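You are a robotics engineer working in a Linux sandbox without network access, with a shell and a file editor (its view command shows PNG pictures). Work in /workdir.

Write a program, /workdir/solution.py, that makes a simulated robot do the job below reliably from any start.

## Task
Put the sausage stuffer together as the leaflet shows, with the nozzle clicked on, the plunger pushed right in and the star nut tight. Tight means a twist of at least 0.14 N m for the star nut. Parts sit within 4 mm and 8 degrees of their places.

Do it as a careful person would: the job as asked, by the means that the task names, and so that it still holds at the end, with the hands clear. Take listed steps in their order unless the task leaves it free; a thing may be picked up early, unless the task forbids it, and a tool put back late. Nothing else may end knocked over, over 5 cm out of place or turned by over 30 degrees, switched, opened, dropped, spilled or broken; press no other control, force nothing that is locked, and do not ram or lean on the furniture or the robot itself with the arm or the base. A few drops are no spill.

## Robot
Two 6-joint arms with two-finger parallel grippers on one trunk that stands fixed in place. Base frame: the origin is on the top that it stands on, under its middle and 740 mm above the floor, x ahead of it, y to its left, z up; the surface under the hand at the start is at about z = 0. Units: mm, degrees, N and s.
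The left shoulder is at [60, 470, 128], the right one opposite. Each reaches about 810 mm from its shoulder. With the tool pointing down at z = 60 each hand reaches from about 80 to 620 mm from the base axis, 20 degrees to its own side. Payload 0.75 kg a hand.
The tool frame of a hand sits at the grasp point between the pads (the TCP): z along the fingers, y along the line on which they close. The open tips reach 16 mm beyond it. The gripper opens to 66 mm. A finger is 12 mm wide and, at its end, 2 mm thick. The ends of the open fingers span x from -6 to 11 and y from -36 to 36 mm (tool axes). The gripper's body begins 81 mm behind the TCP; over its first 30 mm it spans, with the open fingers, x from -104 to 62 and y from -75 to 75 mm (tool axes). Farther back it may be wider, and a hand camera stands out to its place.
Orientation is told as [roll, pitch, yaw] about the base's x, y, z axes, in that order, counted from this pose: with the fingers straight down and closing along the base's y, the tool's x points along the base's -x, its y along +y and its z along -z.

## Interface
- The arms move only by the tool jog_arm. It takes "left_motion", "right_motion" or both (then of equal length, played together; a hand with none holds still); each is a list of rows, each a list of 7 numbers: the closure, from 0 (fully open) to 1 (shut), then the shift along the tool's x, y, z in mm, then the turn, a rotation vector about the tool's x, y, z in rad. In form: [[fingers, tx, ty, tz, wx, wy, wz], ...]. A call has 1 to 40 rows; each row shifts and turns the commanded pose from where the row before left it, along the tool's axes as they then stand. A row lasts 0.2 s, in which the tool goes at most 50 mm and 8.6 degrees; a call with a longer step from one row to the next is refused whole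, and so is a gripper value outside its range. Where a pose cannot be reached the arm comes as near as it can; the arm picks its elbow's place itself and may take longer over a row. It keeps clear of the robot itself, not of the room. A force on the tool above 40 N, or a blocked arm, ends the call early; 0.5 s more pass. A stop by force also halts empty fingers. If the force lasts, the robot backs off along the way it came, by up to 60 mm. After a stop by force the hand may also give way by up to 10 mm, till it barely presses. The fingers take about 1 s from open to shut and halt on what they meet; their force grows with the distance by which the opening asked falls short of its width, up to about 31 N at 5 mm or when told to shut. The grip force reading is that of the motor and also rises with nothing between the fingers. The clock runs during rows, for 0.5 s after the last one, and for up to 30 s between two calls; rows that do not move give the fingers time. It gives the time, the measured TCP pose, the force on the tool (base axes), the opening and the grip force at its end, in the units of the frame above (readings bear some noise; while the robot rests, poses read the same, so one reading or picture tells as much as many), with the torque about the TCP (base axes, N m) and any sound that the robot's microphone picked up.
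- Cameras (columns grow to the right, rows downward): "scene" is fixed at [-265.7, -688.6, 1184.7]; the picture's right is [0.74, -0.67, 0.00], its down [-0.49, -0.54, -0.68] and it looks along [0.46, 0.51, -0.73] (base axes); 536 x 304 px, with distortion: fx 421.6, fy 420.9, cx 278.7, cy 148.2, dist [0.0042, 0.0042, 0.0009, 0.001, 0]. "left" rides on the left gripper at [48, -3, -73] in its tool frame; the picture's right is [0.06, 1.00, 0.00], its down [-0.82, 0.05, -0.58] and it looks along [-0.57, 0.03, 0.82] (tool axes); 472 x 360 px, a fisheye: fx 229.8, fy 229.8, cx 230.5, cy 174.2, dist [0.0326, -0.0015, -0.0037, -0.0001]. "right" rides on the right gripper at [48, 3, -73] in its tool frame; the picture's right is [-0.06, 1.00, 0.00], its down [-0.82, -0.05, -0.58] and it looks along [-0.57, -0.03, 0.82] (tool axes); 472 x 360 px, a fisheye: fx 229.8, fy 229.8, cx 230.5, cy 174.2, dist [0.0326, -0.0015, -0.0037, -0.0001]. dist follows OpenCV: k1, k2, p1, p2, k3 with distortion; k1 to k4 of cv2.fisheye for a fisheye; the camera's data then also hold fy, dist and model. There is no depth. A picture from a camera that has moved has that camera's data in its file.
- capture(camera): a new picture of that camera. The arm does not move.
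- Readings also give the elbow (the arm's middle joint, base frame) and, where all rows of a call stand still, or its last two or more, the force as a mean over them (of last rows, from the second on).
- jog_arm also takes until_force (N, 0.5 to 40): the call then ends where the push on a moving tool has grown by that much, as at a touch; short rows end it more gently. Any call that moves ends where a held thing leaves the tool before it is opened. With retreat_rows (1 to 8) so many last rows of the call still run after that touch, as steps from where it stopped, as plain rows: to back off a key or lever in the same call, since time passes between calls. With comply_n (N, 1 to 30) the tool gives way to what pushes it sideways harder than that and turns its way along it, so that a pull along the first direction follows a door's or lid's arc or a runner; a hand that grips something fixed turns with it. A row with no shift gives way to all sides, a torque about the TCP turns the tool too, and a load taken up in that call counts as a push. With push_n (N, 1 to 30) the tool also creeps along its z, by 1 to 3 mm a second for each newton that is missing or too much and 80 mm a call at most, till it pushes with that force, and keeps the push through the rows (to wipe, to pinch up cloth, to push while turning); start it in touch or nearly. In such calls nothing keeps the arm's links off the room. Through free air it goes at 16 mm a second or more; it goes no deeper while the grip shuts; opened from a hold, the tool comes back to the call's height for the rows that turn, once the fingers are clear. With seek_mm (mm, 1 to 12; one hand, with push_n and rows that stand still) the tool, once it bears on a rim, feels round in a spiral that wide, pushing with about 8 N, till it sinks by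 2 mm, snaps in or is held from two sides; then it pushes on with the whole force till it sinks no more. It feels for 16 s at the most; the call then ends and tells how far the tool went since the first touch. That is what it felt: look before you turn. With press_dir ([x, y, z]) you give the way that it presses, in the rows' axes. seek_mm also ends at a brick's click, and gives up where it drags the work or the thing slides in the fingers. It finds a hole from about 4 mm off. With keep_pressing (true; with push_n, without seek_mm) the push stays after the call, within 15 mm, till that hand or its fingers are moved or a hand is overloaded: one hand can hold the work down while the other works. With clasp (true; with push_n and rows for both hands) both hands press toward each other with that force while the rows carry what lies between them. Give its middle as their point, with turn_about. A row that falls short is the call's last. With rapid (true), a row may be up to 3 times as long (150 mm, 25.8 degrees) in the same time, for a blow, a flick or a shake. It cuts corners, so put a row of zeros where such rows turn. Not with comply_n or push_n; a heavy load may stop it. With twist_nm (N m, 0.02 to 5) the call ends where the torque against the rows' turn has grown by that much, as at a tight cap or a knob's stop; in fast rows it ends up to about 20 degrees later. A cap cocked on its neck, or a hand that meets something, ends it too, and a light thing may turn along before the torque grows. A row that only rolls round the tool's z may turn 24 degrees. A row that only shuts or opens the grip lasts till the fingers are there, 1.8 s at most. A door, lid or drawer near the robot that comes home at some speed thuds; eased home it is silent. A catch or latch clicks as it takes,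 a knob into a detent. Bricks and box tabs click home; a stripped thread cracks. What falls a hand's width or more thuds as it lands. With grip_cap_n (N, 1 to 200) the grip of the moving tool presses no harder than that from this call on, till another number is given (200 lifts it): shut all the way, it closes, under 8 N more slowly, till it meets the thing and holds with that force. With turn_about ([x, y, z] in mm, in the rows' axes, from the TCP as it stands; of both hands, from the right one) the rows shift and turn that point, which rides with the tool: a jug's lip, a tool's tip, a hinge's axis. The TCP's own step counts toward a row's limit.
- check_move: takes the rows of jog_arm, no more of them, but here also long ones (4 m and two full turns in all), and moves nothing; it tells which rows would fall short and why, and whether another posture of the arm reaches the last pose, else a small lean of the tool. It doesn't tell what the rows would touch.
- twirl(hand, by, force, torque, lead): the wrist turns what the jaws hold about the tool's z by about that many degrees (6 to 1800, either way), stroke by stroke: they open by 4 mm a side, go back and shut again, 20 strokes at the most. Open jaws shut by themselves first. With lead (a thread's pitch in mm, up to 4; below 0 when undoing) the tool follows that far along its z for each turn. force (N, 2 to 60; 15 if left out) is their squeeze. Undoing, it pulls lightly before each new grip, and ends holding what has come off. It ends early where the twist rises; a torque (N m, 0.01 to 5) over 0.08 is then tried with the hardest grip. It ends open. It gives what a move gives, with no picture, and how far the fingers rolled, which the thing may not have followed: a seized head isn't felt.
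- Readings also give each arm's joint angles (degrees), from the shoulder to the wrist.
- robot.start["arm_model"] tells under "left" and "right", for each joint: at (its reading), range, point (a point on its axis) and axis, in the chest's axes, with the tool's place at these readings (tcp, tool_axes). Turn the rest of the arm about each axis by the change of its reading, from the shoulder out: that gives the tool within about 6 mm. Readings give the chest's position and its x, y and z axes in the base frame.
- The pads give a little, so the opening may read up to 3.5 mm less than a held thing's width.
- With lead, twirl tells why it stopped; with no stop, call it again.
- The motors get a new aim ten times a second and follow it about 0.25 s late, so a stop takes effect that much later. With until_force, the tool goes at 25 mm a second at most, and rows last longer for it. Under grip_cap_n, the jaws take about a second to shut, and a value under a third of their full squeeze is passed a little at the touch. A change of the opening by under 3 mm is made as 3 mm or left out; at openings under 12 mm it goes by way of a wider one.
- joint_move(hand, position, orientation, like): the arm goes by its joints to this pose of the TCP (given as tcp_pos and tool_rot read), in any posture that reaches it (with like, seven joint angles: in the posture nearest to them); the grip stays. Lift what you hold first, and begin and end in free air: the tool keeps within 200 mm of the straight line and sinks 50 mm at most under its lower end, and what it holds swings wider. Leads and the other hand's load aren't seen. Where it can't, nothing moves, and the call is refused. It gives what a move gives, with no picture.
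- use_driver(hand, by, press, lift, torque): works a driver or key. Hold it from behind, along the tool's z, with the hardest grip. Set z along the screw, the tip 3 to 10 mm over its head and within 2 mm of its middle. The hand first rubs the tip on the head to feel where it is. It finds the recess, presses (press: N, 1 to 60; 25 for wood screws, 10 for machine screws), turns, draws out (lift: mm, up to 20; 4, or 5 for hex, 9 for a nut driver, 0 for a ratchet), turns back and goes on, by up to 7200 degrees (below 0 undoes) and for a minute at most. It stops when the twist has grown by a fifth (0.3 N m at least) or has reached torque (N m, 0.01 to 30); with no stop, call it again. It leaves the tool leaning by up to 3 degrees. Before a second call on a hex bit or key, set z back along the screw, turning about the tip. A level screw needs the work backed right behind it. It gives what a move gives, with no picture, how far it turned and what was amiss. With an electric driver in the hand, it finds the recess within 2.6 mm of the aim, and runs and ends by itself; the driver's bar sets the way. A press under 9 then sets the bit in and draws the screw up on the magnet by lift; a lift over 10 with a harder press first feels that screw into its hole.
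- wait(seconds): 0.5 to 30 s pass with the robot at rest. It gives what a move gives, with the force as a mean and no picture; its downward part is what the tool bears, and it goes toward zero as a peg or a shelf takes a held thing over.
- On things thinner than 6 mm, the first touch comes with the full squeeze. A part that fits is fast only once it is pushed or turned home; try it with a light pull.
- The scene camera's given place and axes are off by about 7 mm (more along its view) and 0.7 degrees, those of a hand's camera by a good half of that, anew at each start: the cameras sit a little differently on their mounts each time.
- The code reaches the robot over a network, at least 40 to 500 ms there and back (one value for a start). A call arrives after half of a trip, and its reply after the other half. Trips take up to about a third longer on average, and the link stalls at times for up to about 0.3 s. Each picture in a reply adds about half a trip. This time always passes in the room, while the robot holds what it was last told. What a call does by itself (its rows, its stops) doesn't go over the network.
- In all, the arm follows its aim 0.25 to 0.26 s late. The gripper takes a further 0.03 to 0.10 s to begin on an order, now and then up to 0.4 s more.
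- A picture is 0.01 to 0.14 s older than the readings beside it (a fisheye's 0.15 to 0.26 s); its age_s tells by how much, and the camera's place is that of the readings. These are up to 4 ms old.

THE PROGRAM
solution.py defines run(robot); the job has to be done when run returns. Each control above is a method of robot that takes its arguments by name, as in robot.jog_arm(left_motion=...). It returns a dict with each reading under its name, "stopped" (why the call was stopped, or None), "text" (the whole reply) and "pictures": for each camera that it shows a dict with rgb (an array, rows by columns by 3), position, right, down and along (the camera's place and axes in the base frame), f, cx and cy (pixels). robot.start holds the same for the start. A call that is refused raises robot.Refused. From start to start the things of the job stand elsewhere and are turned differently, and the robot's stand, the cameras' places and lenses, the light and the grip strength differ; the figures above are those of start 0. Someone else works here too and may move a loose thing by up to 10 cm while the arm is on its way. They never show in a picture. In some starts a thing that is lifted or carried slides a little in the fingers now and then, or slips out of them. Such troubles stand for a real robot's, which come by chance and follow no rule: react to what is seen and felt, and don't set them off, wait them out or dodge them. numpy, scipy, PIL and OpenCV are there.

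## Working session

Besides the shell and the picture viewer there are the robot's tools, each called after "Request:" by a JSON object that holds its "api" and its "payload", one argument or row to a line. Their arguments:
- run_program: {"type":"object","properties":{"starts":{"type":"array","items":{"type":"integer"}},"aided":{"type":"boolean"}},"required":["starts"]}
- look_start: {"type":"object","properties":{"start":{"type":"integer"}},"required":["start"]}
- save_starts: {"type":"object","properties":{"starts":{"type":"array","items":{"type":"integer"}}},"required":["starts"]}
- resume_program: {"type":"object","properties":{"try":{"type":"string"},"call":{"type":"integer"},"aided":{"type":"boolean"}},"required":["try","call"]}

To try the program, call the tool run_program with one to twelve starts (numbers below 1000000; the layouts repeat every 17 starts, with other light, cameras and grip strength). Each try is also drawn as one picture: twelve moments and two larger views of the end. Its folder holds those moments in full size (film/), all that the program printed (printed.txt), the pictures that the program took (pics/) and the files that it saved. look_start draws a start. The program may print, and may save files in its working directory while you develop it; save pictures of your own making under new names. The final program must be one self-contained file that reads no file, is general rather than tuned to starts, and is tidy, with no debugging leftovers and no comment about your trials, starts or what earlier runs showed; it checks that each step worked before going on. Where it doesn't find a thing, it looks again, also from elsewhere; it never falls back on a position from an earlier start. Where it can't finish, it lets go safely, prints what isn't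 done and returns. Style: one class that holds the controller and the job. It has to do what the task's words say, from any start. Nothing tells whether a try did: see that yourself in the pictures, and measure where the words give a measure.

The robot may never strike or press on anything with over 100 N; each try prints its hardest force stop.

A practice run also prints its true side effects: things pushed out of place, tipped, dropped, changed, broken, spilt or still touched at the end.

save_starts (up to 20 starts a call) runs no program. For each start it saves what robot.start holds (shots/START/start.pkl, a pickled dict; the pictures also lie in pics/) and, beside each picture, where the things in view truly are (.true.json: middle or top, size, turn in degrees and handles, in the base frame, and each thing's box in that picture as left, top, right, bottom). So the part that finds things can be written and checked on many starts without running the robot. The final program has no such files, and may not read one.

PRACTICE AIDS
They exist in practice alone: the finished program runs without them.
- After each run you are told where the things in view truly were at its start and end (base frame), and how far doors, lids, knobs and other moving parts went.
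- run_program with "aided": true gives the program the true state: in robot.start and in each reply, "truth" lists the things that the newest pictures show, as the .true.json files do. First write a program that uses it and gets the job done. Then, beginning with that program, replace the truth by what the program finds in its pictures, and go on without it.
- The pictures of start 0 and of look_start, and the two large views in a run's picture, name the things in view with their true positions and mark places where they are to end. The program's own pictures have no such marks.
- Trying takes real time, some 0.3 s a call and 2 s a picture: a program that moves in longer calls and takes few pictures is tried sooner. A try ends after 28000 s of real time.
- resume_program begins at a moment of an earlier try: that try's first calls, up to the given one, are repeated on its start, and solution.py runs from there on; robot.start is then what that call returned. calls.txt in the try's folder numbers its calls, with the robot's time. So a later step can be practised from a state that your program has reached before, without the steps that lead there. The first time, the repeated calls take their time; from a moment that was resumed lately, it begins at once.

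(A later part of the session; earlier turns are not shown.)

```bash
cd /workdir && cat src/c_vision.py src/c_find.py
```

```text
# ---------------------------------------------------------------- pictures

CHANNEL_WEIGHTS = np.float32([1, 2, 2])    # of brightness, redness and blueness


def project(view, points):
    """The pixels of points given in the camera's axes."""
    k = view.lens["dist"]
    radius = np.hypot(points[..., 0], points[..., 1]) + 1e-9
    off_axis = np.arctan2(radius, points[..., 2])
    square = np.minimum(off_axis, 1.45) ** 2
    scale = off_axis * (1 + square * (k[0] + square * (k[1] + square * (k[2] + square * k[3])))) / radius
    return points[..., :2] * scale[..., None] * (view.lens["f"], view.lens["fy"]) + (view.lens["cx"], view.lens["cy"])


def sample(image, pixels, outside=0):
    """Reads an image between its pixels; `pixels` is an array of rows by columns by 2."""
    return cv2.remap(image, pixels.astype(np.float32), None, cv2.INTER_LINEAR, borderValue=(outside,) * 4)


def make_view(picture):
    """A picture with its camera's pose as read. Tones are told by ratios (`colour`), edges by `light`."""
    rgb = cv2.GaussianBlur(picture["rgb"].astype(np.float32), (0, 0), 0.7) + 12
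    colour, light = (np.dstack([image.mean(2), image[..., 0] - image[..., 1], image[..., 2] - image[..., 1]])
                     for image in (np.log(rgb), rgb ** 1.5))
    axes = Rotation.from_matrix(np.array([picture["right"], picture["down"], picture["along"]]).T).as_matrix()
    blocked = np.ones(colour.shape[:2], np.uint8)
    blocked[3:-3, 3:-3] = 0
    return Record(lens=picture, colour=colour, light=light * CHANNEL_WEIGHTS, blocked=blocked,
                  read=frame(axes, picture["position"]), edge_maps=None, tones=None)


def block_out(view, body, pose, pixels):
    """Marks where a shape covers the picture, with a border of so many pixels."""
    cover, into = np.zeros_like(view.blocked), inv(view.pose) @ pose
    for corners in body.corners:
        facets = apply(into, corners[ConvexHull(corners).simplices])
        shares = np.linspace(0, 1, 8, endpoint=False)[:, None]
        borders = facets[:, :, None] + shares * (np.roll(facets, -1, 1) - facets)[:, :, None]
        for border in borders.reshape(len(facets), -1, 3):
            if border[:, 2].max() > 0:
                border[:, 2] = np.maximum(border[:, 2], 0)
                cv2.fillPoly(cover, [np.round(project(view, border)).astype(np.int32)], 1)
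    view.blocked |= cv2.dilate(cover, cv2.getStructuringElement(cv2.MORPH_ELLIPSE, (2 * pixels + 1,) * 2))


def seen_edges(view, body, pose, hiders):
    """The edge samples that the view should show: points, pixels, normals and weights."""
    into = inv(view.pose) @ pose
    eye = inv(into)[:3, 3]
    points, tangents = outline(body, eye)
    pixels = project(view, apply(into, points))
    keep = sample(view.blocked, pixels[None], 1)[0] == 0
    keep[keep] = ~hidden(body, eye, points[keep], -0.35)
    for other, place in hiders:
        relative = inv(place) @ pose
        keep[keep] = ~hidden(other, apply(relative, eye), apply(relative, points[keep]), 0.7)
    points, pixels = points[keep], pixels[keep]
    along = (project(view, apply(into, points + 0.1 * tangents[keep])) - pixels) * 10 * SAMPLE_STEP
    return Record(points=points, pixels=pixels, normals=unit(along[:, ::-1] * (1, -1)), into=into,
                  weights=np.minimum(np.linalg.norm(along, axis=1) / 4, 1.5))


def strength(step):
    """How surely a step of this contrast is an edge, from 0 to 1."""
    return step ** 2 / (step ** 2 + 0.1 ** 2)


def nearest_edges(view, seen, reach):
    """For each expected edge sample, how many pixels to its side the picture has an edge, and how surely."""
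    offsets = np.arange(-int(2.5 * reach) - 2, int(2.5 * reach) + 2.1, 0.5)
    lines = seen.pixels[:, None] + offsets[:, None] * seen.normals[:, None]
    aside = seen.normals[:, None, ::-1] * (1, -1)
    profiles = sum(sample(view.light, lines + k * aside) for k in (-1, 0, 1))
    steps = np.linalg.norm(profiles[:, 4:] - profiles[:, :-4], axis=2)
    before, middle, after = steps[:, :-2], steps[:, 1:-1], steps[:, 2:]
    peaks = (middle >= before) & (middle > after) & (sample(view.blocked, lines, 1)[:, 3:-3] == 0)
    places = offsets[3:-3] + 0.25 * np.clip((before - after) / np.minimum(before + after - 2 * middle, -1e-6), -1, 1)
    scores = peaks * strength(1.3 * middle / (profiles[:, 5:-1, 0] + profiles[:, 1:-5, 0] + 1)) * np.exp(-0.5 * (places / reach) ** 2)
    best = np.arange(len(scores)), scores.argmax(1)
    return places[best], scores[best] * seen.weights


def edge_terms(view, body, pose, hiders, reach):
    """Matches a shape's edges to the picture, looking about `reach` pixels to their sides.

    Gives the normal equations for a twist of the pose, the weight of the edges that were found and
    that of all edges in view.
    """
    seen = seen_edges(view, body, pose, hiders)
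    if len(seen.points) < 8:
        return np.zeros((6, 6)), np.zeros(6), 0.0, 0.0
    places, weights = nearest_edges(view, seen, reach)
    slopes = np.stack([((project(view, apply(seen.into, seen.points + 0.05 * axis)) - seen.pixels) * seen.normals).sum(1) / 0.05
                       for axis in (X, Y, Z)], axis=1)
    slopes = np.c_[slopes, np.cross(seen.points, slopes)]
    weighted = slopes.T * weights / (1.5 * reach) ** 2
    return weighted @ slopes, weighted @ places, weights.sum(), seen.weights.sum()


def fit(body, pose, views, hiders, prior, reaches=(4, 3, 2, 1.5, 1, 1, 1)):
    """Fits a shape's pose to its edges in the views, each of whose cameras may be off by its slack.

    `prior` is the covariance of the given pose in its own axes. The result has the pose, the share
    of the edges that were found (`support`), their `weight` and the pose's `information`.
    """
    start, own = pose, np.zeros((len(views), 6))
    for reach in reaches:
        information, pull, terms, found, total = np.zeros((6, 6)), np.zeros(6), [], 0.0, 1e-9
        for view, offset in zip(views, own):
            matrix, vector, weight, size = edge_terms(view, body, pose @ twist(offset), hiders, reach)
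            carry = adjoint(inv(pose) @ view.pose)
            slack = carry @ view.slack @ carry.T
            give = np.linalg.inv(np.eye(6) + matrix @ slack)
            terms.append((slack, give @ matrix, give @ (vector + matrix @ offset)))
            information, pull, found, total = information + terms[-1][1], pull + terms[-1][2], found + weight, total + size
        stiffness = np.linalg.inv(prior)
        step = np.linalg.solve(information + stiffness, pull - stiffness @ untwist(inv(start) @ pose))
        pose = pose @ twist(step)
        own = [slack @ (vector - matrix @ step) for slack, matrix, vector in terms]
    return Record(pose=pose, support=found / total, weight=found, information=(information + information.T) / 2)


def edge_maps(view):
    """For eight directions, how much of an edge runs across that direction near each pixel."""
    if view.edge_maps is None:
        right, down = (cv2.Sobel(view.colour * CHANNEL_WEIGHTS, -1, *order) / 4 for order in ((1, 0), (0, 1)))
        maps = np.array([strength(np.linalg.norm(right * np.cos(a) + down * np.sin(a), axis=2)) for a in np.arange(8) * np.pi / 8])
        maps = np.array([cv2.GaussianBlur(m, (0, 0), 1.2) for m in maps - 0.7 * np.roll(maps, 4, axis=0)])
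        view.edge_maps = np.where(view.blocked, 0.15, maps)
    return view.edge_maps


def best_match(body, pose, views, hiders, doubt):
    """Of many poses scattered about the given one, with the covariance `doubt`, the one that matches best."""
    chance = np.random.default_rng(0)
    for scale in (1.2, 0.4):
        steps = np.r_[np.zeros((1, 6)), chance.multivariate_normal(np.zeros(6), doubt * scale ** 2, 1500, check_valid="ignore")]
        trials = np.tile(np.eye(4), (len(steps), 1, 1))
        trials[:, :3, :3], trials[:, :3, 3] = Rotation.from_rotvec(steps[:, 3:]).as_matrix(), steps[:, :3]
        trials, scores = pose @ trials, np.zeros(len(steps))
        for view in views:
            seen, maps = seen_edges(view, body, pose, hiders), edge_maps(view)
            pick = slice(None, None, len(seen.points) // 250 + 1)
            into = inv(view.pose) @ trials
            pixels = project(view, seen.points[pick] @ into[:, :3, :3].transpose(0, 2, 1) + into[:, None, :3, 3])
            pixels = np.clip(np.round(pixels).astype(int), 0, np.array(maps.shape[:0:-1]) - 1)
            bins = np.round(np.arctan2(*seen.normals[pick].T[::-1]) * 8 / np.pi).astype(int) % 8
            scores += maps[bins, pixels[..., 1], pixels[..., 0]] @ seen.weights[pick] * pick.step
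        pose = trials[np.argmax(scores)]
    return pose


def match(body, pose, views, hiders, doubt):
    """Finds a shape near a pose that is known only roughly."""
    fits = [fit(body, best_match(body, pose, views, hiders, doubt), views, hiders, doubt),
            fit(body, pose, views, hiders, doubt, (9, 7, 5, 4, 3, 2, 1.5, 1, 1, 1))]
    return max(fits, key=lambda result: result.weight * result.support)


# ---------------------------------------------------------------- searching the table

CELL = 3.0
TABLE = np.stack(np.meshgrid(np.arange(30, 721, CELL), np.arange(-600, 661, CELL)), axis=-1)

# For each thing, slices of its shape: the tone, the slice's height in the shape, and how much the
# same tone just outside the slice speaks against it.
LOOKS = {
    "base": (("board", 15, 1.0), ("red", 45, 0.0)),
    "leaflet": (("paper", 3, 1.0), ("paper", 60, 0.0)),
    "barrel": (("steel", 0, 1.0),),
    "nozzle": (("white", 0, 1.0),),
    "plunger": (("cream", 0, 1.0),),
    "lever": (("red", 0, 1.0), ("board", 3.5, 0.5)),
    "nut": (("black", 4, 1.5),),
}
# How far off a pose found by tones alone may be.
ROUGH = {
    "base": spread((6, 6, 12), (3, 3, 2)),
    "barrel": spread((16, 5, 5), (0.1, 1.5, 4)),
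    "nozzle": spread(5, (0.1, 3, 4)),
    "plunger": spread((16, 4, 5), (3, 2, 3)),
    "lever": spread((20, 4, 5), (8, 2, 3)),
    "nut": spread(4, (1, 1, 20)),
}


def ramp(values, low, high):
    return np.clip((values - low) / (high - low), 0, 1)


def tones(view):
    """How well each pixel suits each material, judged against the bare table around it."""
    if view.tones is None:
        colour = view.colour
        bare = (abs(colour[..., 1:] - (0.14, -0.22)) < 0.11).all(2) & (view.blocked == 0) & (colour[..., 0] > 4.2)
        usual = np.median(colour[bare], axis=0) if bare.sum() > 500 else np.float32([4.95, 0.14, -0.22])
        bare = (bare & (abs(colour - usual) < (0.4, 0.07, 0.07)).all(2)).astype(np.float32)[..., None]
        sums = cv2.GaussianBlur(np.dstack([bare * (colour - usual), bare]), (0, 0), 22)
        light, red, blue = (colour - usual - sums[..., :3] / (sums[..., 3:] + 0.03)).transpose(2, 0, 1)
        view.tones = {
            "red": ramp(red + blue, 0.35, 0.6),
            "board": ramp(red + 0.3 * blue, 0.08, 0.18) * ramp(-light, 0.1, 0.3),
            "white": ramp(light, 0.05, 0.25) * ramp(blue - red, 0.1, 0.22),
            "paper": ramp(light, -0.7, -0.4) * ramp(blue - red, 0.1, 0.22) * ramp(red, -0.3, -0.22),
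            "steel": ramp(blue - red - 0.3 * np.minimum(light, 0), 0.04, 0.14) * ramp(light, -2.2, -1.5) * ramp(-light, -0.4, -0.2),
            "cream": ramp(light - 1.5 * blue - red, 0.08, 0.25) * ramp(-red, -0.09, -0.04) * ramp(-blue, -0.12, -0.06),
            "black": ramp(-light, 0.7, 1.1) * ramp(-red, -0.3, -0.15),
            "wood": ramp(red + 0.3 * blue, 0.12, 0.2) * ramp(-red - blue, -0.45, -0.3),
            "table": ramp(-abs(red), -0.14, -0.08) * ramp(-abs(blue), -0.14, -0.08) * ramp(light, -0.7, -0.45),
        }
    return view.tones


def top_view(views, tone, height, hiders):
    """A tone as it lies in a level plane over the table; near views count the most."""
    points, total, weights = np.dstack([TABLE, np.full(TABLE.shape[:2], height)]), 0.0, 0.0
    for view in views:
        local = apply(inv(view.pose), points)
        pixels = project(view, local)
        weight = (sample(view.blocked, pixels, 1) == 0) * (300 / np.maximum(np.linalg.norm(local, axis=2), 250)) ** 4
        for body, pose in hiders:
            eye, corners = apply(inv(pose), view.pose[:3, 3]), np.concatenate(body.corners)
            behind = weight > 0.01
            behind[behind] = hidden(box(*zip(corners.min(0), corners.max(0))), eye, apply(inv(pose), points[behind]), 4.0)
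            weight[behind] *= ~hidden(body, eye, apply(inv(pose), points[behind]), 4.0)
        total, weights = total + weight * sample(tones(view)[tone].astype(np.float32), pixels), weights + weight
    return np.float32(total / (weights + 0.05))


def section(name, level):
    """A level slice of a thing on a square grid: the grid's points and their distances from the thing."""
    size = int(np.linalg.norm(np.concatenate(SHAPES[name].corners)[:, :2], axis=1).max() / CELL) + 6
    steps = np.arange(-size, size + 1) * CELL
    points = np.stack(np.meshgrid(steps, steps, level), axis=-1)[:, :, 0]
    return points, gap(SHAPES[name], points.reshape(-1, 3)).reshape(points.shape[:2])


def candidates(views, name, height, hiders, count):
    """The likeliest level poses of a thing at this height, by its tones."""
    yaws = np.array({"nut": (0, 30), "leaflet": range(-108, -71, 3)}.get(name, range(0, 360, 6)))
    scores = 0.0
    for tone, level, against in LOOKS[name]:
        distance, plan = section(name, level)[1], top_view(views, tone, height + level, hiders)
        inside, halo = distance < -0.5, (distance > 5) & (distance < 14) & (cv2.dilate(np.uint8(distance < 0), np.ones((11, 11))) > 0)
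        kernel, middle = np.float32(inside / inside.sum() - against * halo / halo.sum()), (len(distance) // 2,) * 2
        scores = scores + np.array([cv2.filter2D(plan, -1, cv2.warpAffine(kernel, cv2.getRotationMatrix2D(middle, -yaw, 1), kernel.shape),
                                                 borderType=cv2.BORDER_CONSTANT) for yaw in yaws.tolist()]) / len(LOOKS[name])
    found = []
    while len(found) < count and scores.max() > 0.25:
        k, row, column = np.unravel_index(scores.argmax(), scores.shape)
        found.append(shift(*TABLE[row, column], height) @ turn(Z, yaws[k]))
        scores[abs((yaws - yaws[k] + 180) % 360 - 180) < 60, max(row - 12, 0):row + 13, max(column - 12, 0):column + 13] = 0
    return found


def recognise(name, pose, view, hiders, doubt):
    """Matches a thing to one view, whose pose is taken as right; `merit` is zero unless it is there."""
    view = Record(**{**vars(view), "slack": np.zeros((6, 6)), "edge_maps": edge_maps(view), "tones": tones(view)})
    if len(seen_edges(view, SHAPES[name], pose, hiders).points) < 10:
        return Record(pose=pose, merit=0.0, support=0.0, weight=0.0, likeness=0.0)
    found, shares = match(SHAPES[name], pose, [view], hiders, doubt), []
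    for tone, level, _ in LOOKS[name]:
        points, distance = section(name, level)
        pixels = project(view, apply(inv(view.pose) @ found.pose, points[distance < -0.5]))[None]
        free = sample(view.blocked, pixels, 1) == 0
        shares += [sample(view.tones[tone].astype(np.float32), pixels)[free].mean()] if free.sum() > 5 else []
    found.likeness = np.mean(shares) if shares else 0.0
    found.merit = found.weight * found.support * found.likeness * (found.support > 0.5 and found.likeness > 0.3 and found.weight > 12)
    return found


def search(name, heights, views, hiders):
    """The pose in which the views show a thing best, or None."""
    fits = []
    for height in heights:
        for pose in candidates(views, name, height, hiders, 4):
            view = max(views, key=lambda view: seen_edges(view, SHAPES[name], pose, hiders).weights.sum())
            fits.append(recognise(name, pose, view, hiders, ROUGH[name]))
    return max((found for found in fits if found.merit), key=lambda found: found.merit, default=None)


def plan_at(plan, points):
    """Reads a top view at these points of the table."""
    return sample(plan, (np.atleast_2d(points)[None, :, :2] - TABLE[0, 0]) / CELL)[0]
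```

```bash
cd /workdir && cat src/d_arm.py src/e_motion.py src/f_look.py
```

```text
# ---------------------------------------------------------------- the arms

SIDE = {"left": 1, "right": -1}
OTHER = {"left": "right", "right": "left"}
SHOULDER = {"left": np.array([60.0, 470, 128]), "right": np.array([60.0, -470, 128])}
LINKS = (((0, 0, 0), Z), ((0, 0, 0), Y), ((60, 0, 300), Y), ((0, 0, 200), Z), ((0, 0, 100), Y), ((0, 0, 199.7), Z))
JOINT_RANGE = np.array([[-60, -60, 22, -120, 12, -165], [79, 66, 143, 120, 122, 165]])
JOINT_PLAY = np.array([0.12, 0.55, 0.28, 0.12, 0.12, 0.12])    # how far friction holds a joint behind its aim
STIFFNESS = np.array([1300, 4500, 4500, 1000, 2700, 170])    # N mm for each degree behind the aim
OPENING = 66.0
SWING = 40.0    # how far the hand turns to either side in a stroke on the nut
ATTEMPTS = 7
TIP = np.array([4.0, 0.0, 16.0])    # the middle of the fingers' ends, in tool axes
# The calibration's numbers: each arm's joint offsets and camera mount, then the base's pose.
UNCALIBRATED = np.diag(np.r_[np.tile(np.r_[np.radians([1.5, 0.7, 0.8, 2.5, 2, 2]) ** 2, np.diag(spread(0.7, 0.35))], 2),
                             np.diag(spread((300, 300, 0.5), (0.1, 0.1, 30)))])
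WOBBLE = spread(0.7, 0.2)    # what the calibration leaves unexplained in a camera's pose
LOOKOUTS = (("right", (220, -90)), ("right", (460, -270)), ("left", (470, 340)), ("left", (230, 400)), ("left", (180, 180)))
HAND_CAMERA = shift(48, 0, -73) @ turn(Y, -35)


def chain(hand, joints):
    """The tool's pose at these joint angles, and the twist (per rad) of each joint."""
    pose, twists = frame(origin=SHOULDER[hand]), []
    for (offset, axis), value in zip(LINKS, joints):
        axis = -SIDE[hand] * axis if axis[2] else axis
        pose = pose @ shift(*offset) @ turn(axis, value)
        axis = pose[:3, :3] @ axis
        twists.append(np.r_[np.cross(pose[:3, 3], axis), axis])
    return pose, np.array(twists).T


def joints_for(hand, pose):
    """The joint angles, elbow up, that bring the tool to this pose or as near as they can."""
    upper, fore, crank = np.hypot(60, 300), 300.0, np.arctan2(60, 300)
    wrist = apply(pose, (0, 0, -199.7)) - SHOULDER[hand]
    bend = np.arccos(np.clip((wrist @ wrist - upper ** 2 - fore ** 2) / (2 * upper * fore), -1, 1))
    lean = np.arctan2(np.hypot(*wrist[:2]), wrist[2]) - np.arctan2(fore * np.sin(bend), upper + fore * np.cos(bend))
    waist = np.arctan2(wrist[1], wrist[0])
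    rest = (turn(Z, np.degrees(waist)) @ turn(Y, np.degrees(lean + bend)))[:3, :3].T @ pose[:3, :3]
    sign = -SIDE[hand]
    return np.degrees([sign * waist, lean - crank, bend + crank, sign * np.arctan2(rest[1, 2], rest[0, 2]),
                       np.arccos(np.clip(rest[2, 2], -1, 1)), sign * np.arctan2(rest[2, 1], -rest[2, 0])])


def raised(hand, pose, height):
    """The pose lifted to at least this height, and drawn in as far as the arm's reach asks for."""
    inward, pose = unit((SHOULDER[hand] - pose[:3, 3]) * (1, 1, 0)), shift(z=max(0, height - pose[2, 3])) @ pose
    for _ in range(40):
        if joints_for(hand, pose)[2] > JOINT_RANGE[0, 2] + 2:
            break
        pose = shift(*5 * inward) @ pose
    return pose


def finger_shapes(tool, width):
    return [(FINGERS[side], tool @ shift(y=side * width / 2)) for side in (1, -1)]


def hand_shapes(tool, width):
    return finger_shapes(tool, width) + [(WRIST, tool)]


def upright(origin, yaw=0.0, lean=0.0):
    """A tool pose with the fingers down, facing `yaw`, and leaning them that way by `lean`."""
    return frame(origin=origin) @ turn(Z, yaw) @ turn(Y, 180 - lean)


def holding(spot, yaw, lean, depth):
    """The tool's pose on a part that it takes at this x, with the fingertips so far below the part's middle."""
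    beyond = (depth - 4.5 * abs(np.sin(np.radians(lean)))) / np.cos(np.radians(lean))
    return upright((spot, 0, 0), yaw, lean) @ shift(-TIP[0], 0, beyond - TIP[2])


def looking_at(target, distance, yaw, slant, roll=0.0):
    """The tool pose whose camera sees the target from that far, `slant` off the vertical."""
    return upright(target, yaw, slant) @ turn(Z, roll) @ shift(z=-distance) @ inv(HAND_CAMERA)


# ---------------------------------------------------------------- the controller and the job

class Setback(Exception):
    """Something went wrong that another attempt may mend."""


class Assembler:
    """Drives both arms, keeps track of the things on the table and does the job."""

    def __init__(self, robot):
        self.robot = robot
        self.reading = robot.start
        self.arms = {hand: Record(closure=0.0, lag=np.zeros(6), offsets=np.zeros(6), seats=[], mount=np.eye(4),
                                  bias=np.eye(4), load=None, grip=None, touching=False, way_out=None) for hand in SIDE}
        self.sightings = []
        self.doubt = UNCALIBRATED
        self.places = {}
        self.clicked = False
        self.chance = np.random.default_rng(0)    # varies the viewpoints, so that a second search sees something new
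        self.wood = np.zeros(TABLE.shape[:2], np.float32)

    # ------------------------------------------------------------ moving

    def joints(self, hand):
        rotation = Rotation.from_euler("xyz", self.reading[hand + "_tool_rot"], degrees=True).as_matrix()
        return joints_for(hand, frame(rotation, self.reading[hand + "_tcp_pos"]) @ turn(Y, 180))

    def tool(self, hand):
        """Where the tool truly is, as far as the calibration knows."""
        arm = self.arms[hand]
        return arm.bias @ chain(hand, self.joints(hand) + arm.offsets)[0]

    def joints_at(self, hand, pose):
        """What the joints read when the tool truly is at this pose."""
        arm = self.arms[hand]
        return joints_for(hand, inv(arm.bias) @ pose) - arm.offsets

    def strain(self, hand, pose):
        """How ill a tool pose suits the arm: near a joint's limit or full stretch it moves less well."""
        joints = joints_for(hand, pose) - self.arms[hand].offsets
        room = min((joints - JOINT_RANGE[0]).min(), (JOINT_RANGE[1] - joints).min())
        return np.inf if room < 3 else (max(0, 12 - room) / 8) ** 2 + (max(0, 70 - joints[2]) / 22) ** 2

    def drive(self, hand, aims):
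        """Aims the joints at each of these angles in turn, one row each."""
        arm, start = self.arms[hand], self.joints(hand)
        poses = [chain(hand, aim)[0] for aim in (start + arm.lag, *aims)]
        rows = [[arm.closure, *map(float, untwist(inv(first) @ second))] for first, second in zip(poses, poses[1:])]
        for first in range(0, len(rows), 40):
            self.reading = self.robot.jog_arm(**{hand + "_motion": rows[first:first + 40]})
            self.clicked |= "heard: snap" in self.reading["text"]
            if self.reading["stopped"]:
                break
        stopped = self.reading["stopped"]
        if "out of reach" in self.reading["text"] and abs(aims[-1] - self.joints(hand)).max() > 4:
            stopped = f"the {hand} arm falls short"
        arm.lag = np.zeros(6) if stopped else aims[-1] - self.joints(hand)
        if stopped:
            raise Setback(stopped)
        if not arm.touching:    # in free air, any lag beyond the play is sag, which stays made up for
            arm.lag = np.clip(arm.lag, -JOINT_PLAY, JOINT_PLAY)

    def glide(self, hand, goal, straight=True, speed=30.0, point=(0, 0, 0)):
        """One eased move at up to `speed` mm a row, with the friction taken up; a point of the tool goes straight."""
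        arm, here, pivot = self.arms[hand], self.tool(hand), shift(*point)
        start, end = self.joints(hand), self.joints_at(hand, goal)

        def path(shares):
            if straight:
                return np.array([self.joints_at(hand, between(here @ pivot, goal @ pivot, share) @ inv(pivot)) for share in shares])
            return start + np.outer(shares, end - start)

        poses = [chain(hand, joints)[0] for joints in path(np.linspace(0, 1, 7))]
        steps = np.array([untwist(inv(first) @ second) for first, second in zip(poses, poses[1:])])
        rows = 9.5 * max(np.linalg.norm(steps[:, :3], axis=1).max() / speed,
                         np.linalg.norm(steps[:, 3:], axis=1).max() / np.radians(min(7.0, speed / 3)))
        aims = path(0.5 - 0.5 * np.cos(np.linspace(0, np.pi, int(rows) + 2)))
        lag, lags = arm.lag, []
        for step in np.diff(aims, axis=0):
            wanted = np.where(abs(step) > 0.03, np.sign(step) * JOINT_PLAY, np.clip(lag, -JOINT_PLAY, JOINT_PLAY))
            lag = lag + np.clip(wanted - lag, -1.5, 1.5)
            lags.append(lag)
        self.drive(hand, aims[1:] + lags)

    def settle(self, hand, goal, point=(0, 0, 0), within=(1.0, 1.0), tries=10, spare=0.6):
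        """Nudges the joints till a point of the tool is at its goal, within so many mm level and in height.

        The shoulder, which sticks the most, is left alone unless it is off by over `spare` degrees.
        """
        arm = self.arms[hand]
        for _ in range(tries):
            here, joints = self.tool(hand), self.joints(hand)
            miss = apply(goal, point) - apply(here, point)
            twisted = untwist(goal @ inv(here))[3:]
            if np.hypot(*miss[:2]) < within[0] and abs(miss[2]) < within[1] and np.degrees(np.linalg.norm(twisted)) < 1.2:
                return True
            weights = np.r_[1, 1, within[0] / within[1], 60, 60, 60]
            effect = adjoint(shift(*-apply(here, point))) @ chain(hand, joints)[1] * weights[:, None]
            step = np.degrees(np.linalg.lstsq(effect, np.r_[miss, twisted] * weights, rcond=1e-4)[0])
            if abs(step[1]) < spare:
                step = np.degrees(np.linalg.lstsq(effect * [1, 0, 1, 1, 1, 1], np.r_[miss, twisted] * weights, rcond=1e-4)[0])
            step = np.clip(step, -3, 3)
            lag = np.clip(arm.lag, -JOINT_PLAY, JOINT_PLAY)
            self.drive(hand, [joints + 0.85 * step + np.where(abs(step) > 0.04, 0.4 * lag + 0.6 * np.sign(step) * JOINT_PLAY, lag)])
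        return False

    def press(self, hand, pose, point, force):
        """Aims the tool at a pose, and beyond it by as much as makes a point of it push with this force."""
        joints = self.joints_at(hand, pose)
        effect = adjoint(shift(*-apply(pose, point))) @ chain(hand, joints)[1]
        start, end = self.joints(hand) + self.arms[hand].lag, joints + force @ effect[:3] / STIFFNESS
        self.drive(hand, np.linspace(start, end, int(abs(end - start).max() / 0.7) + 3)[1:])

    def sink(self, hand, point, height, limit=6.0, sideways=(0, 0, 0)):
        """Lowers a point of the tool by the shoulder alone, which keeps it on an almost plumb line.

        Tells whether it got down to the height before it bore on something with about `limit` N.
        """
        arm, here = self.arms[hand], self.tool(hand)
        effect = adjoint(shift(*-apply(here, point))) @ chain(hand, self.joints(hand))[1]
        aim = self.joints(hand) + sideways @ effect[:3] / STIFFNESS
        aim[1] = self.joints(hand)[1] + np.clip(arm.lag[1], 0, JOINT_PLAY[1])
        reach, arm.touching, free_lag = -effect[2, 1], True, JOINT_PLAY[1] + 0.7
        while apply(self.tool(hand), point)[2] > height + 0.3:
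            before = self.joints(hand)[1]
            aim[1] += np.degrees(np.clip(apply(self.tool(hand), point)[2] - height, 1.5, 3) / reach)
            self.drive(hand, [aim])
            self.note("  sink", apply(self.tool(hand), point) - apply(here, point), arm.lag[1], self.reading[hand + "_force"])
            if self.joints(hand)[1] > before + 0.1:
                free_lag = min(free_lag, max(arm.lag[1], JOINT_PLAY[1]))
            if arm.lag[1] > free_lag + limit * reach / STIFFNESS[1]:
                return False
        return True

    def clearance(self, hand, pose, width, but=None, floor=REST_HEIGHT):
        """How far the hand at this pose, opened so wide, and its load stay from the floor, the things and the other hand."""
        arm, other = self.arms[hand], OTHER[hand]
        own = hand_shapes(pose, width) + ([(SHAPES[arm.load], pose @ arm.grip)] if arm.load else [])
        others = [*self.hiders(but), *self.loads(hand), *self.fingers_of(other), (WRIST, self.tool(other)), (TRUNK, np.eye(4))]
        lowest = min(apply(place, np.concatenate(body.corners))[:, 2].min() for body, place in own)
        return min(lowest - floor, apart(own, others))

    def travel(self, hand, goal):
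        """Goes to a pose in free air, over the top of whatever is in the way."""
        arm = self.arms[hand]
        arm.bias, arm.touching = np.eye(4), False
        here, width, routes = self.tool(hand), self.reading[hand + "_grip_width"], []
        for height in (0, 140, 180, 220, 260, 300):
            ends = [raised(hand, pose, height) for pose in (here, goal)]
            clear = min(self.clearance(hand, chain(hand, joints + arm.offsets)[0], width)
                        for joints in np.linspace(*[self.joints_at(hand, end) for end in ends], 14))
            routes.append((min(clear, 20), -height, ends))
            if clear >= 20:
                break
        for stop, straight in zip((*max(routes, key=lambda route: route[:2])[2], goal), (True, False, True)):
            step = untwist(inv(self.tool(hand)) @ stop)
            if np.linalg.norm(step[:3]) > 8 or np.linalg.norm(step[3:]) > 0.05:
                self.glide(hand, stop, straight, 25.0 if arm.load else 40.0)

    def park(self, hand):
        self.travel(hand, upright((300, SIDE[hand] * 440, 260)))

    # ------------------------------------------------------------ looking

    def hiders(self, but=None):
        """The things that stand in known places, as (shape, pose) pairs."""
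        return [(SHAPES[name], pose) for name, pose in self.places.items() if name != but]

    def loads(self, but=None):
        """What the hands hold, as (shape, pose) pairs."""
        return [(SHAPES[arm.load], self.tool(hand) @ arm.grip) for hand, arm in self.arms.items() if arm.load and hand != but]

    def fingers_of(self, hand):
        return finger_shapes(self.tool(hand), self.reading[hand + "_grip_width"])

    def camera_model(self, view):
        """The camera's pose by the calibration, and how the calibration's numbers move it."""
        arm = self.arms[view.hand]
        tool, twists = chain(view.hand, view.joints + arm.offsets)
        seat = twist(np.median(arm.seats, axis=0)) if arm.seats else np.eye(4)
        pose = tool @ inv(seat) @ view.on_hand @ arm.mount
        effect = np.zeros((6, 30))
        first = 0 if view.hand == "left" else 12
        effect[:, first:first + 12] = np.c_[adjoint(inv(pose)) @ twists, np.eye(6)]
        effect[:, 24:] = -adjoint(inv(pose) @ self.places.get("base", np.eye(4)))
        return pose, effect

    def calibrate(self):
        """Fits the joints' offsets, the cameras' mounts and the base's pose to all sightings of the base."""
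        prior = np.linalg.inv(UNCALIBRATED)
        for round_ in range(4):
            base = self.places["base"]
            level = shift(*base[:2, 3], BASE_HEIGHT) @ turn(Z, heading(base[:, 0]))
            state = np.r_[np.concatenate([np.r_[np.radians(arm.offsets), untwist(arm.mount)] for arm in self.arms.values()]),
                          untwist(inv(level) @ base)]
            information, pull = prior.copy(), -prior @ state
            for view in self.sightings:
                pose, effect = self.camera_model(view)
                miss = untwist(inv(pose) @ base @ view.from_base)
                weight = view.certainty / (1 + (round_ > 0) * miss @ view.certainty @ miss / 20)
                information, pull = information + effect.T @ weight @ effect, pull + effect.T @ weight @ miss
            step = np.linalg.solve(information, pull)
            for arm, part in zip(self.arms.values(), step[:24].reshape(2, 12)):
                arm.offsets, arm.mount = arm.offsets + np.degrees(part[:6]), arm.mount @ twist(part[6:])
            self.places["base"] = base @ twist(step[24:])
        self.doubt = np.linalg.inv(information)

    def snap(self, hand):
        """A picture from a hand at rest, with its camera's pose by the calibration.

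        Where the fingertips show in a hand's first pictures tells how its camera is seated.
        """
        arm = self.arms[hand]
        self.reading, arm.bias = self.robot.wait(seconds=0.5), np.eye(4)
        view = make_view(self.robot.capture(camera=hand)["pictures"][hand])
        view.hand, view.joints = hand, self.joints(hand)
        view.on_hand = inv(chain(hand, view.joints)[0]) @ view.read
        if len(arm.seats) < 7 and not arm.load:
            own = Record(**vars(view), pose=view.on_hand, slack=np.zeros((6, 6)))
            found = match(fingertips(self.reading[hand + "_grip_width"]), np.eye(4), [own], [], spread(4, 0.2))
            self.note("fingers", found.support, dd(found.pose))
            arm.seats += [untwist(found.pose)] * int(found.support > 0.7)
        view.pose, effect = self.camera_model(view)
        view.slack = effect @ self.doubt @ effect.T + WOBBLE
        for body, pose in self.fingers_of(hand) + self.fingers_of(OTHER[hand]) + [(GRIPPER_BODY, self.tool(OTHER[hand]))]:
            block_out(view, body, pose, 4)
        return view

    def sight_base(self, view, learn=True):
        """Corrects a view's pose by the base's edges in it, and tells whether they were found."""
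        base, slack = self.places["base"], view.slack
        carry = adjoint(inv(base) @ view.pose)
        view.slack = np.zeros((6, 6))
        found = match(SHAPES["base"], base, [view], self.hiders("base") + self.loads(), carry @ slack @ carry.T * 2)
        view.slack = slack
        self.note('base', view, found)
        if found.support < 0.5 or found.weight < 40:
            return False
        information = carry.T @ found.information @ carry
        view.from_base = inv(found.pose) @ view.pose
        view.certainty = np.linalg.inv(np.eye(6) + information @ WOBBLE) @ information
        view.slack = np.linalg.inv(information + np.linalg.inv(slack)) + spread(0.1, 0.03)
        if learn:
            self.sightings.append(Record(**{key: vars(view)[key] for key in ("hand", "joints", "on_hand", "from_base", "certainty")}))
            self.calibrate()
        view.pose = self.places["base"] @ view.from_base
        return True

    def aim_at(self, hand, target, distance, yaw=None, slant=30.0, roll=0.0):
        """Goes to the reachable, clear pose that comes nearest to the wanted view of a point."""
        target = np.array(target, float)
        yaw = heading(target - SHOULDER[hand]) if yaw is None else yaw
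        options = sorted(itertools.product(range(-180, 180, 15), range(0, 71, 10), (1.0, 1.1, 1.2, 1.35, 1.5, 1.8)),
                         key=lambda o: abs(o[0]) / 40 + abs(o[1] - slant) / 20 + (o[2] - 1) * 5)
        wrist = inv(self.tool(OTHER[hand]))
        for swing, lean, farther in options:
            pose = looking_at(target, distance * farther, yaw + swing, lean, roll)
            in_sight = not hidden(WRIST, (wrist @ pose @ HAND_CAMERA)[:3, 3], apply(wrist, [target]), 0.0)[0]
            if self.strain(hand, pose) < 4 and in_sight and self.clearance(hand, pose, OPENING) > 25:
                self.note("aim", swing, lean, distance * farther)
                return self.travel(hand, pose)
        raise Setback("there is no way to look at a place")

    def look(self, hand, *aim, **more):
        """Goes to see a point (as for `aim_at`), and takes a picture."""
        self.aim_at(hand, *aim, **more)
        view = self.snap(hand)
        if "base" in self.places:
            self.sight_base(view)
        return view

    def find_base(self):
        """Finds the base and the leaflet, and calibrates each arm by looking at the base from many sides."""
        views = []
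        for hand in SIDE:
            self.park(hand)
        for hand, spot, yaw in (("left", (430, 60), -25), ("right", (430, 0), 25), ("left", (450, 220), 0), ("right", (450, -160), 0)):
            view = self.look(hand, (*spot, 0), 370, yaw, 30)
            found = search("base", [BASE_HEIGHT], [view], [])
            if found and found.support > 0.6 and found.weight > 100:
                self.places["base"] = found.pose
                view.slack = WOBBLE
                self.sight_base(view)
                break
            self.park(hand)
        else:
            raise Setback("the base was not found")
        for hand in (hand, OTHER[hand]):
            for along, distance, swing, slant, roll in ((0, 330, 0, 40, 0), (40, 280, -45, 30, 0), (70, 240, 40, 35, 15), (90, 220, 0, 15, -20),
                                                        (60, 240, 10, 55, 20), (70, 220, -25, 45, -25), (50, 250, 60, 20, 0)):
                target = apply(self.places["base"], (-SIDE[hand] * along, -10, 40))
                views.append(self.look(hand, target, distance, heading(target - SHOULDER[hand]) + SIDE[hand] * (swing + 20), slant, roll))
            self.park(hand)
        for pose in candidates(views, "leaflet", 0, self.hiders(), 1):
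            self.places["leaflet"] = pose
```

```bash
cd /workdir && cat src/g_hand.py
```

```text
    def survey(self):
        """Looks over the table for all parts, so that the hands keep clear of them."""
        views = []
        for hand, spot in LOOKOUTS:
            self.park(OTHER[hand])
            views.append(self.look(hand, (*spot, 0), 330, slant=20))
        for name, part in PARTS.items():
            found = search(name, part.heights, views, self.hiders())
            if found:
                self.places[name] = found.pose
                self.note(name, found.pose[:3, 3], heading(found.pose[:, 0]), found.support)

    def locate(self, name):
        """Searches for a loose part, first where it was last, till it shows in the middle of a picture."""
        hint, heights = self.places.pop(name, None), PARTS[name].heights
        lookouts = [(hand, spot + self.chance.uniform(-70, 70, 2)) for hand, spot in 2 * LOOKOUTS]
        if hint is not None:
            lookouts.sort(key=lambda lookout: np.linalg.norm(lookout[1] - hint[:2, 3]))
            heights += (hint[2, 3],) * int(hint[2, 3] > heights[-1] + 10)
        for count in range(2 * len(lookouts)):
            if hint is None and not lookouts:
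                break
            hand, spot = lookouts.pop(0) if hint is None else ("left" if hint[1, 3] > 0 else "right", hint[:2, 3])
            way = np.r_[spot, 0] - SHOULDER[hand]
            if hint is not None and PARTS[name].sides == 1:    # a long part fits between the fingers lengthwise
                way = hint[:3, 0] * np.sign(hint[:3, 0] @ way)
            self.park(OTHER[hand])
            view = self.look(hand, (*spot, 0), 300, heading(way) + min(count, 3) * self.chance.uniform(-10, 10), 15)
            found = search(name, heights, [view], self.hiders())
            hint = found.pose if found else None
            if found:
                self.note("located", view, found, name)
            if found and np.linalg.norm(hint[:2, 3] - spot) < 40:
                self.places[name], self.wood = hint, top_view([view], "wood", 4, [])
                return
        raise Setback(f"the {name} was not found")

    def orient(self, *hands):
        """Measures these hands against the base, and what they hold against them. Gives the views."""
        views = []
        for hand in hands:
            view = self.snap(hand)
            model = view.pose
            view.slack = view.slack + spread(1.5, 0.4)
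            if self.sight_base(view, learn=False):
                self.arms[hand].bias = view.pose @ inv(model)
                self.note("bias", dd(inv(self.tool(hand)) @ self.arms[hand].bias @ self.tool(hand)))
            views.append(view)
        if self.arms[hands[0]].load:
            self.gauge(hands[0], views)
        return views

    def measure(self, name, views, doubt):
        """Measures a part that stands near its known place, and tells whether it was there."""
        found = match(SHAPES[name], self.places[name], views, self.hiders(name) + self.loads(), doubt)
        self.note("part", views, found, name, dd(inv(self.seat(name)) @ found.pose))
        if found.support > 0.5 and found.weight > 15:
            self.places[name] = found.pose
        return found.support > 0.5 and found.weight > 15

    # ------------------------------------------------------------ taking and holding

    def fingers(self, hand, width):
        """Opens or shuts the grip to this width."""
        arm = self.arms[hand]
        arm.closure = 1 - width / OPENING
        self.reading = self.robot.jog_arm(**{hand + "_motion": [[arm.closure, 0, 0, 0, 0, 0, 0]] * 3})

    def holds(self, name, hand, goals=()):
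        """The tool's poses on a part with which a hand can bring it to these poses, the best first."""
        part, options = PARTS[name], []
        facings = [part.facing] if goals or part.sides > 1 else [0, 180]
        for spot, facing, lean in itertools.product(part.spots, facings, range(-10, 41, 5)):
            hold = holding(spot, facing, lean, part.depth)
            cost = abs(spot - part.spots[0]) / 30 + ((lean - part.lean) / 15) ** 2
            options.append(Record(hold=hold, cost=cost + max((self.strain(hand, goal @ hold) for goal in goals), default=0)))
        return sorted((option for option in options if option.cost < np.inf), key=lambda option: option.cost)

    def grips(self, name, hand, place, holds, rolls=(0,)):
        """The ways in which a hand reaches a part at this place with these holds, the best first.

        `take` is the tool's pose on the lying part; it differs from `hold` by a turn that the part's symmetry allows.
        """
        part, plans = PARTS[name], []
        for option, roll, side in itertools.product(holds, rolls, range(part.sides)):
            take = turn(Z, 360 * side / part.sides) @ turn(X, roll) @ option.hold
            cost = option.cost + (roll / (15 if part.round else 4)) ** 2 + max(self.strain(hand, shift(z=z) @ place @ take) for z in (0, 60))
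            if cost < np.inf:
                plans.append(Record(cost=cost, hold=option.hold, take=take, tool=place @ take))
        return sorted(plans, key=lambda plan: plan.cost)

    def first_clear(self, name, hand, plans, least, later=()):
        """The first of these grips that leaves the hand so many mm of room, and more toward the `later` things; or None."""
        gape = PARTS[name].gape
        return next((plan for plan in plans if apart(hand_shapes(plan.tool, gape), later) > least + 12
                     and self.clearance(hand, plan.tool, gape, name, -least - 4) > least), None)

    def plan_grip(self, name, hand, holds, later=()):
        """The best way to take a part from where it lies with one of these holds, or None."""
        part, place = PARTS[name], self.places[name]
        plans = self.grips(name, hand, place, holds, range(-30, 31, 5) if part.round else range(-20, 21, 5))
        feet = [TIP + (x, side * y, 0) for x in (-8, 0, 8) for y in np.linspace(part.width / 2 + 4, part.gape / 2 + 6, 3) for side in (1, -1)]
        for plan in plans if place[2, 3] - part.depth < 16 else ():
            plan.cost += 20 * plan_at(self.wood, apply(plan.tool, feet)).mean()
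        plans = sorted(plans, key=lambda plan: plan.cost)[:80]
        return self.first_clear(name, hand, plans[:30], 6, later) or self.first_clear(name, hand, plans, -4, later)

    def spot(self, name, hand, doubt):
        """Measures a lying part again from where the hand stands, and makes sure that it shows no better elsewhere."""
        view, hiders = self.snap(hand), self.hiders(name)
        found = recognise(name, self.places[name], view, hiders, doubt)
        self.note("spot", view, found, name)
        rival = PARTS[name].sides == 1 and found.support < 0.8 and search(name, [found.pose[2, 3]], [view], hiders)
        outdone = rival and rival.support > found.support + 0.08 and np.linalg.norm((rival.pose - found.pose)[:3, 3]) > 10
        if outdone or found.weight < 12 or found.support + 0.4 * found.likeness < 0.82:
            raise Setback(f"the {name} has moved")
        self.places[name] = found.pose

    def pick(self, name, hand, plan, holds):
        """Takes a part and lifts it. The plan is made anew, with one of these holds, once the hand has seen it closely."""
        part, arm = PARTS[name], self.arms[hand]
        self.note("plan", plan.cost, dd(plan.hold), dd(plan.take))
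        self.park(OTHER[hand])
        self.fingers(hand, OPENING)
        self.travel(hand, raised(hand, plan.tool, self.places[name][2, 3] + 85))
        self.spot(name, hand, spread((6, 5, 5), (0.1 if part.round else 3, 2, 3)))
        plan = self.plan_grip(name, hand, holds) or plan
        self.note("replan", plan.cost, dd(plan.hold), dd(plan.take))
        self.fingers(hand, part.gape)
        up = unit(Z - plan.tool[2, 1] * plan.tool[:3, 1])    # midway between the fingers
        for height in (38, 4):
            goal = shift(*height * up) @ self.places[name] @ plan.take
            self.glide(hand, goal, speed=15)
            self.settle(hand, goal, TIP, (1.0, 1.5))
            self.spot(name, hand, spread(2, (0.1 if part.round else 1.5, 1, 1.5)))
        arm.touching = True
        self.settle(hand, self.places[name] @ plan.take, TIP, (1.2, 0.8), tries=6)
        self.fingers(hand, 0)
        self.note("shut", self.reading[hand + "_grip_width"], self.reading[hand + "_finger_force"], dd(inv(self.places[name] @ plan.take) @ self.tool(hand)))
        if abs(self.reading[hand + "_grip_width"] - part.width) > 5:
            raise Setback(f"the {name} is not between the fingers")
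        arm.load, arm.grip = name, inv(self.tool(hand)) @ self.places.pop(name) @ plan.take @ inv(plan.hold)
        arm.grip[1, 3], arm.touching = 0, False
        self.glide(hand, shift(z=60) @ self.tool(hand), speed=15)
        self.gauge(hand, [self.snap(hand)])

    def gripping(self, hand):
        return abs(self.reading[hand + "_grip_width"] - PARTS[self.arms[hand].load].width) < 5

    def gauge(self, hand, views):
        """Measures how the held part sits in the fingers."""
        arm = self.arms[hand]
        part, pose = PARTS[arm.load], self.tool(hand) @ arm.grip
        if not self.gripping(hand):
            raise Setback(f"the {arm.load} has slipped out")
        if len(views) == 1:
            views[0].slack = np.zeros((6, 6))
        slip = spread((2.5, 1, 2.5), (0.1 if part.round else 1, 3, 1 if part.sides == 1 else 6))
        found = match(SHAPES[arm.load], pose, views, self.hiders(), slip)
        self.note("gauge", views, found, arm.load, self.reading[hand + "_grip_width"], dd(inv(pose) @ found.pose))
        if found.support < 0.7:
            farther = match(SHAPES[arm.load], pose, views, self.hiders(), 9 * slip)
            self.note("gauge9", views, farther, arm.load, self.reading[hand + "_grip_width"], dd(inv(pose) @ farther.pose))
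            found = farther if farther.support > found.support + 0.06 else found
        if found.support < 0.45:
            raise Setback(f"the {arm.load} does not show in the fingers")
        arm.grip = inv(self.tool(hand)) @ found.pose

    def held(self, hand, seat):
        """The held part's pose in the axes of a seat."""
        return inv(seat) @ self.tool(hand) @ self.arms[hand].grip

    def bring(self, hand, goal, point=(0, 0, 0), within=(0.7, 1.5)):
        """Brings a point of the held part to where it is in this pose."""
        grip = self.arms[hand].grip
        if np.linalg.norm(apply(self.held(hand, goal), point) - point) > 5:
            self.glide(hand, goal @ inv(grip), speed=10)
        self.settle(hand, goal @ inv(grip), apply(grip, point), within)
        self.note("bring", dd(self.held(hand, goal)), apply(self.held(hand, goal), point) - point, self.reading[hand + "_force"])

    def release(self, hand, width=None):
        """Lets go of the held part and draws the hand up from it."""
        arm, here = self.arms[hand], self.tool(hand)
        name, arm.load = arm.load, None
        self.places[name] = here @ arm.grip
        self.press(hand, here, TIP, np.zeros(3))
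        self.fingers(hand, width or PARTS[name].gape)
        self.withdraw(hand)

    def withdraw(self, hand):
        """Draws a hand straight up into free air, where it opens if it is empty."""
        arm, here = self.arms[hand], self.tool(hand)
        arm.touching, arm.way_out = False, None
        self.glide(hand, raised(hand, here, min(here[2, 3] + 70, 170)), speed=12)
        if not arm.load:
            self.fingers(hand, OPENING)

    def bare_poses(self, name, hands):
        """Poses for a part on the bare table, with their margins: between the arms for two hands, else on the hand's own side."""
        part, views, poses = PARTS[name], [], []
        middle = np.array([290, 320 * np.mean([SIDE[hand] for hand in hands]), 0])
        for hand, ahead in zip(hands, (-40, 40)):
            self.park(OTHER[hand])
            views.append(self.look(hand, middle + ahead * X, 380, slant=20))
        bare = cv2.morphologyEx(np.uint8(top_view(views, "table", 0, self.hiders(name)) > 0.4), cv2.MORPH_CLOSE, np.ones((3, 3)))
        room = cv2.distanceTransform(bare, cv2.DIST_L2, 3) * CELL
        for x, y in middle[:2] + list(itertools.product(range(-165, 166, 15), range(-150, 151, 15))):
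            for yaw in range(0, 360 // part.sides, 15) if plan_at(room, (x, y))[0] > 30 else ():
                pose = shift(x, y, -SHAPES[name].skin[:, 2].min()) @ turn(Z, yaw)
                poses.append((pose, min(plan_at(room, apply(pose, SHAPES[name].skin[::3])).min(), plan_at(room, (x, y))[0] - 25)))
        return [(pose, margin) for pose, margin in poses if margin > 5]

    def free_spot(self, name, giver, gives, taker, takes, later=()):
        """The giver's grip on a part at a free spot, where the taker can have it with one of its holds."""
        poses, options = self.bare_poses(name, (giver, taker)), []
        for k in self.chance.permutation(len(poses))[:2400 // PARTS[name].sides]:
            pose, margin = poses[k]
            given = self.grips(name, giver, pose, gives)
            taken = given and self.grips(name, taker, pose, takes)
            if taken:
                options.append((40 / margin + given[0].cost + taken[0].cost, given[:15], taken[:15]))
        for least in (9, 0):
            for cost, given, taken in sorted(options, key=lambda option: option[0])[:120]:
                plan = self.first_clear(name, giver, given, least)
                if plan and self.first_clear(name, taker, taken, least, later):
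                    self.note("relay", cost, least, dd(plan.tool @ inv(plan.hold)), dd(plan.hold))
                    return plan
        raise Setback(f"there is no room to lay the {name} down")

    def fetch(self, name, hand, goals):
        """Gets a part into a hand, so that it can bring it to these poses; if need be, the other hand passes it on."""
        arm, other, holds = self.arms[hand], OTHER[hand], self.holds(name, hand, goals)
        if not holds:
            raise Setback(f"the place of the {name} is out of reach")
        if arm.load:
            self.park(other)
            self.gauge(hand, [self.snap(hand)])
            if max(self.strain(hand, goal @ inv(arm.grip)) for goal in goals) < np.inf:
                return
            self.pass_on(name, hand, hand, holds)
        for _ in range(3):
            if not self.arms[other].load:
                self.locate(name)
                plan = self.plan_grip(name, hand, holds)
                if plan and (plan.cost < holds[0].cost + 10 or not self.plan_grip(name, other, self.holds(name, other))):
                    return self.pick(name, hand, plan, holds)
            self.pass_on(name, other, hand, holds)
        raise Setback(f"the {name} cannot be passed on")

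    def pass_on(self, name, hand, taker, holds, later=()):
        """Lays a part on a free spot of the table, where the taker can have it with one of these holds."""
        arm = self.arms[hand]
        if arm.load:
            plans = [Record(hold=inv(arm.grip), cost=0.0)]
        else:
            plans = filter(None, (self.plan_grip(name, hand, [option]) for option in self.holds(name, hand)))
            plans = sorted(plans, key=lambda plan: plan.cost)[:10]
        if not plans:
            raise Setback(f"the {name} lies out of reach")
        spot = self.free_spot(name, hand, plans, taker, holds[:8], later)
        if not arm.load:
            plan = next(plan for plan in plans if plan.hold is spot.hold)
            self.pick(name, hand, plan, [plan])
        self.lay_down(hand, spot.tool @ inv(spot.hold))

    def lay_down(self, hand, pose):
        """Lays the held part on the table in this pose."""
        arm = self.arms[hand]
        self.park(OTHER[hand])
        self.travel(hand, shift(z=65) @ pose @ inv(arm.grip))
        self.orient(hand)
        self.bring(hand, shift(z=45) @ pose, within=(3, 4))
        self.bring(hand, shift(z=7) @ pose, within=(3, 3))
        self.sink(hand, arm.grip[:3, 3], pose[2, 3] - 2, 2)
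        self.note("laid", dd(self.held(hand, pose)))
        self.release(hand)
```

```bash
cd /workdir && cat st.sh lg.sh && ls runs | tail -30 && grep -n "Setback\|MARK" runs/034_start24/dbg.txt | cut -c1-150
```

```text
# summary of the runs with this number
for r in /workdir/runs/$1_start*; do echo "== $(basename $r) $(grep -a MARK $r/dbg.txt | tail -1)"; grep -a "Setback\|Not done\|put together\|TEXT\|Error" $r/dbg.txt | grep -av "heard: snap" | sed 's/  */ /g' | cut -c1-${2:-130}; done
grep -v "base#\|bias\|fingers\|\] aim\|   sink" /workdir/runs/$1/dbg.txt | sed -n "/${2:-.}/,/${3:-NEVER}/p" | sed 's/  */ /g' | cut -c1-190
027_start9
028_start4
029_start0
030_start1
030_start10
030_start3
030_start4
030_start6
030_start8
031_start11
031_start12
031_start14
031_start16
031_start17
031_start19
032_start12
033_start20
033_start21
033_start22
033_start24
033_start25
033_start29
033_start30
033_start32
034_start21
034_start24
034_start26
034_start27
034_start28
034_start33
45:MARK find_base call 51 t=92
61:MARK survey call 67 t=118
72:Setback INJECT lay down barrel
128:MARK fit_barrel call 169 t=278
132:MARK clear_nut call 172 t=284
143:Setback INJECT lay down nozzle
184:MARK fit_nozzle call 267 t=431
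189:MARK check_nozzle call 270 t=435
201:Setback INJECT lay down plunger
206:Setback while putting the plunger in: there is no room to lay the plunger down
209:MARK plungerheld call 311 t=496
259:MARK fit_plunger call 379 t=565
273:MARK push_plunger call 400 t=595
312:Setback INJECT lay down lever
336:Setback while putting the lever on: stopped in row 7 (left hand): the held thing left the tool; the commanded pose is now the measured one
347:MARK leverheld call 563 t=828
408:Setback while putting the lever on: the lever does not sit in its place
419:MARK leverheld call 661 t=933
485:MARK fit_lever call 723 t=989
486:MARK push_plunger2 call 723 t=989
498:Setback INJECT lay down nut
523:MARK nutheld call 793 t=1095
856:Setback while starting the nut: the nut does not go on the stud
859:MARK nutheld call 1158 t=1400
939:MARK start_nut call 1236 t=1470
982:MARK tighten_nut call 1467 t=1896
```

```bash
cd /workdir && python3 -c "import pyflakes" ; python3 -c "import pycodestyle"; python3 --version; df -h /workdir | tail -1; du -sh runs
```

```text
Python 3.13.15
/dev/vda        252G  6.6G   75G   9% /
5.1G	runsTraceback (most recent call last):
  File "<string>", line 1, in <module>
    import pyflakes
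ModuleNotFoundError: No module named 'pyflakes'
Traceback (most recent call last):
  File "<string>", line 1, in <module>
    import pycodestyle
ModuleNotFoundError: No module named 'pycodestyle'
```

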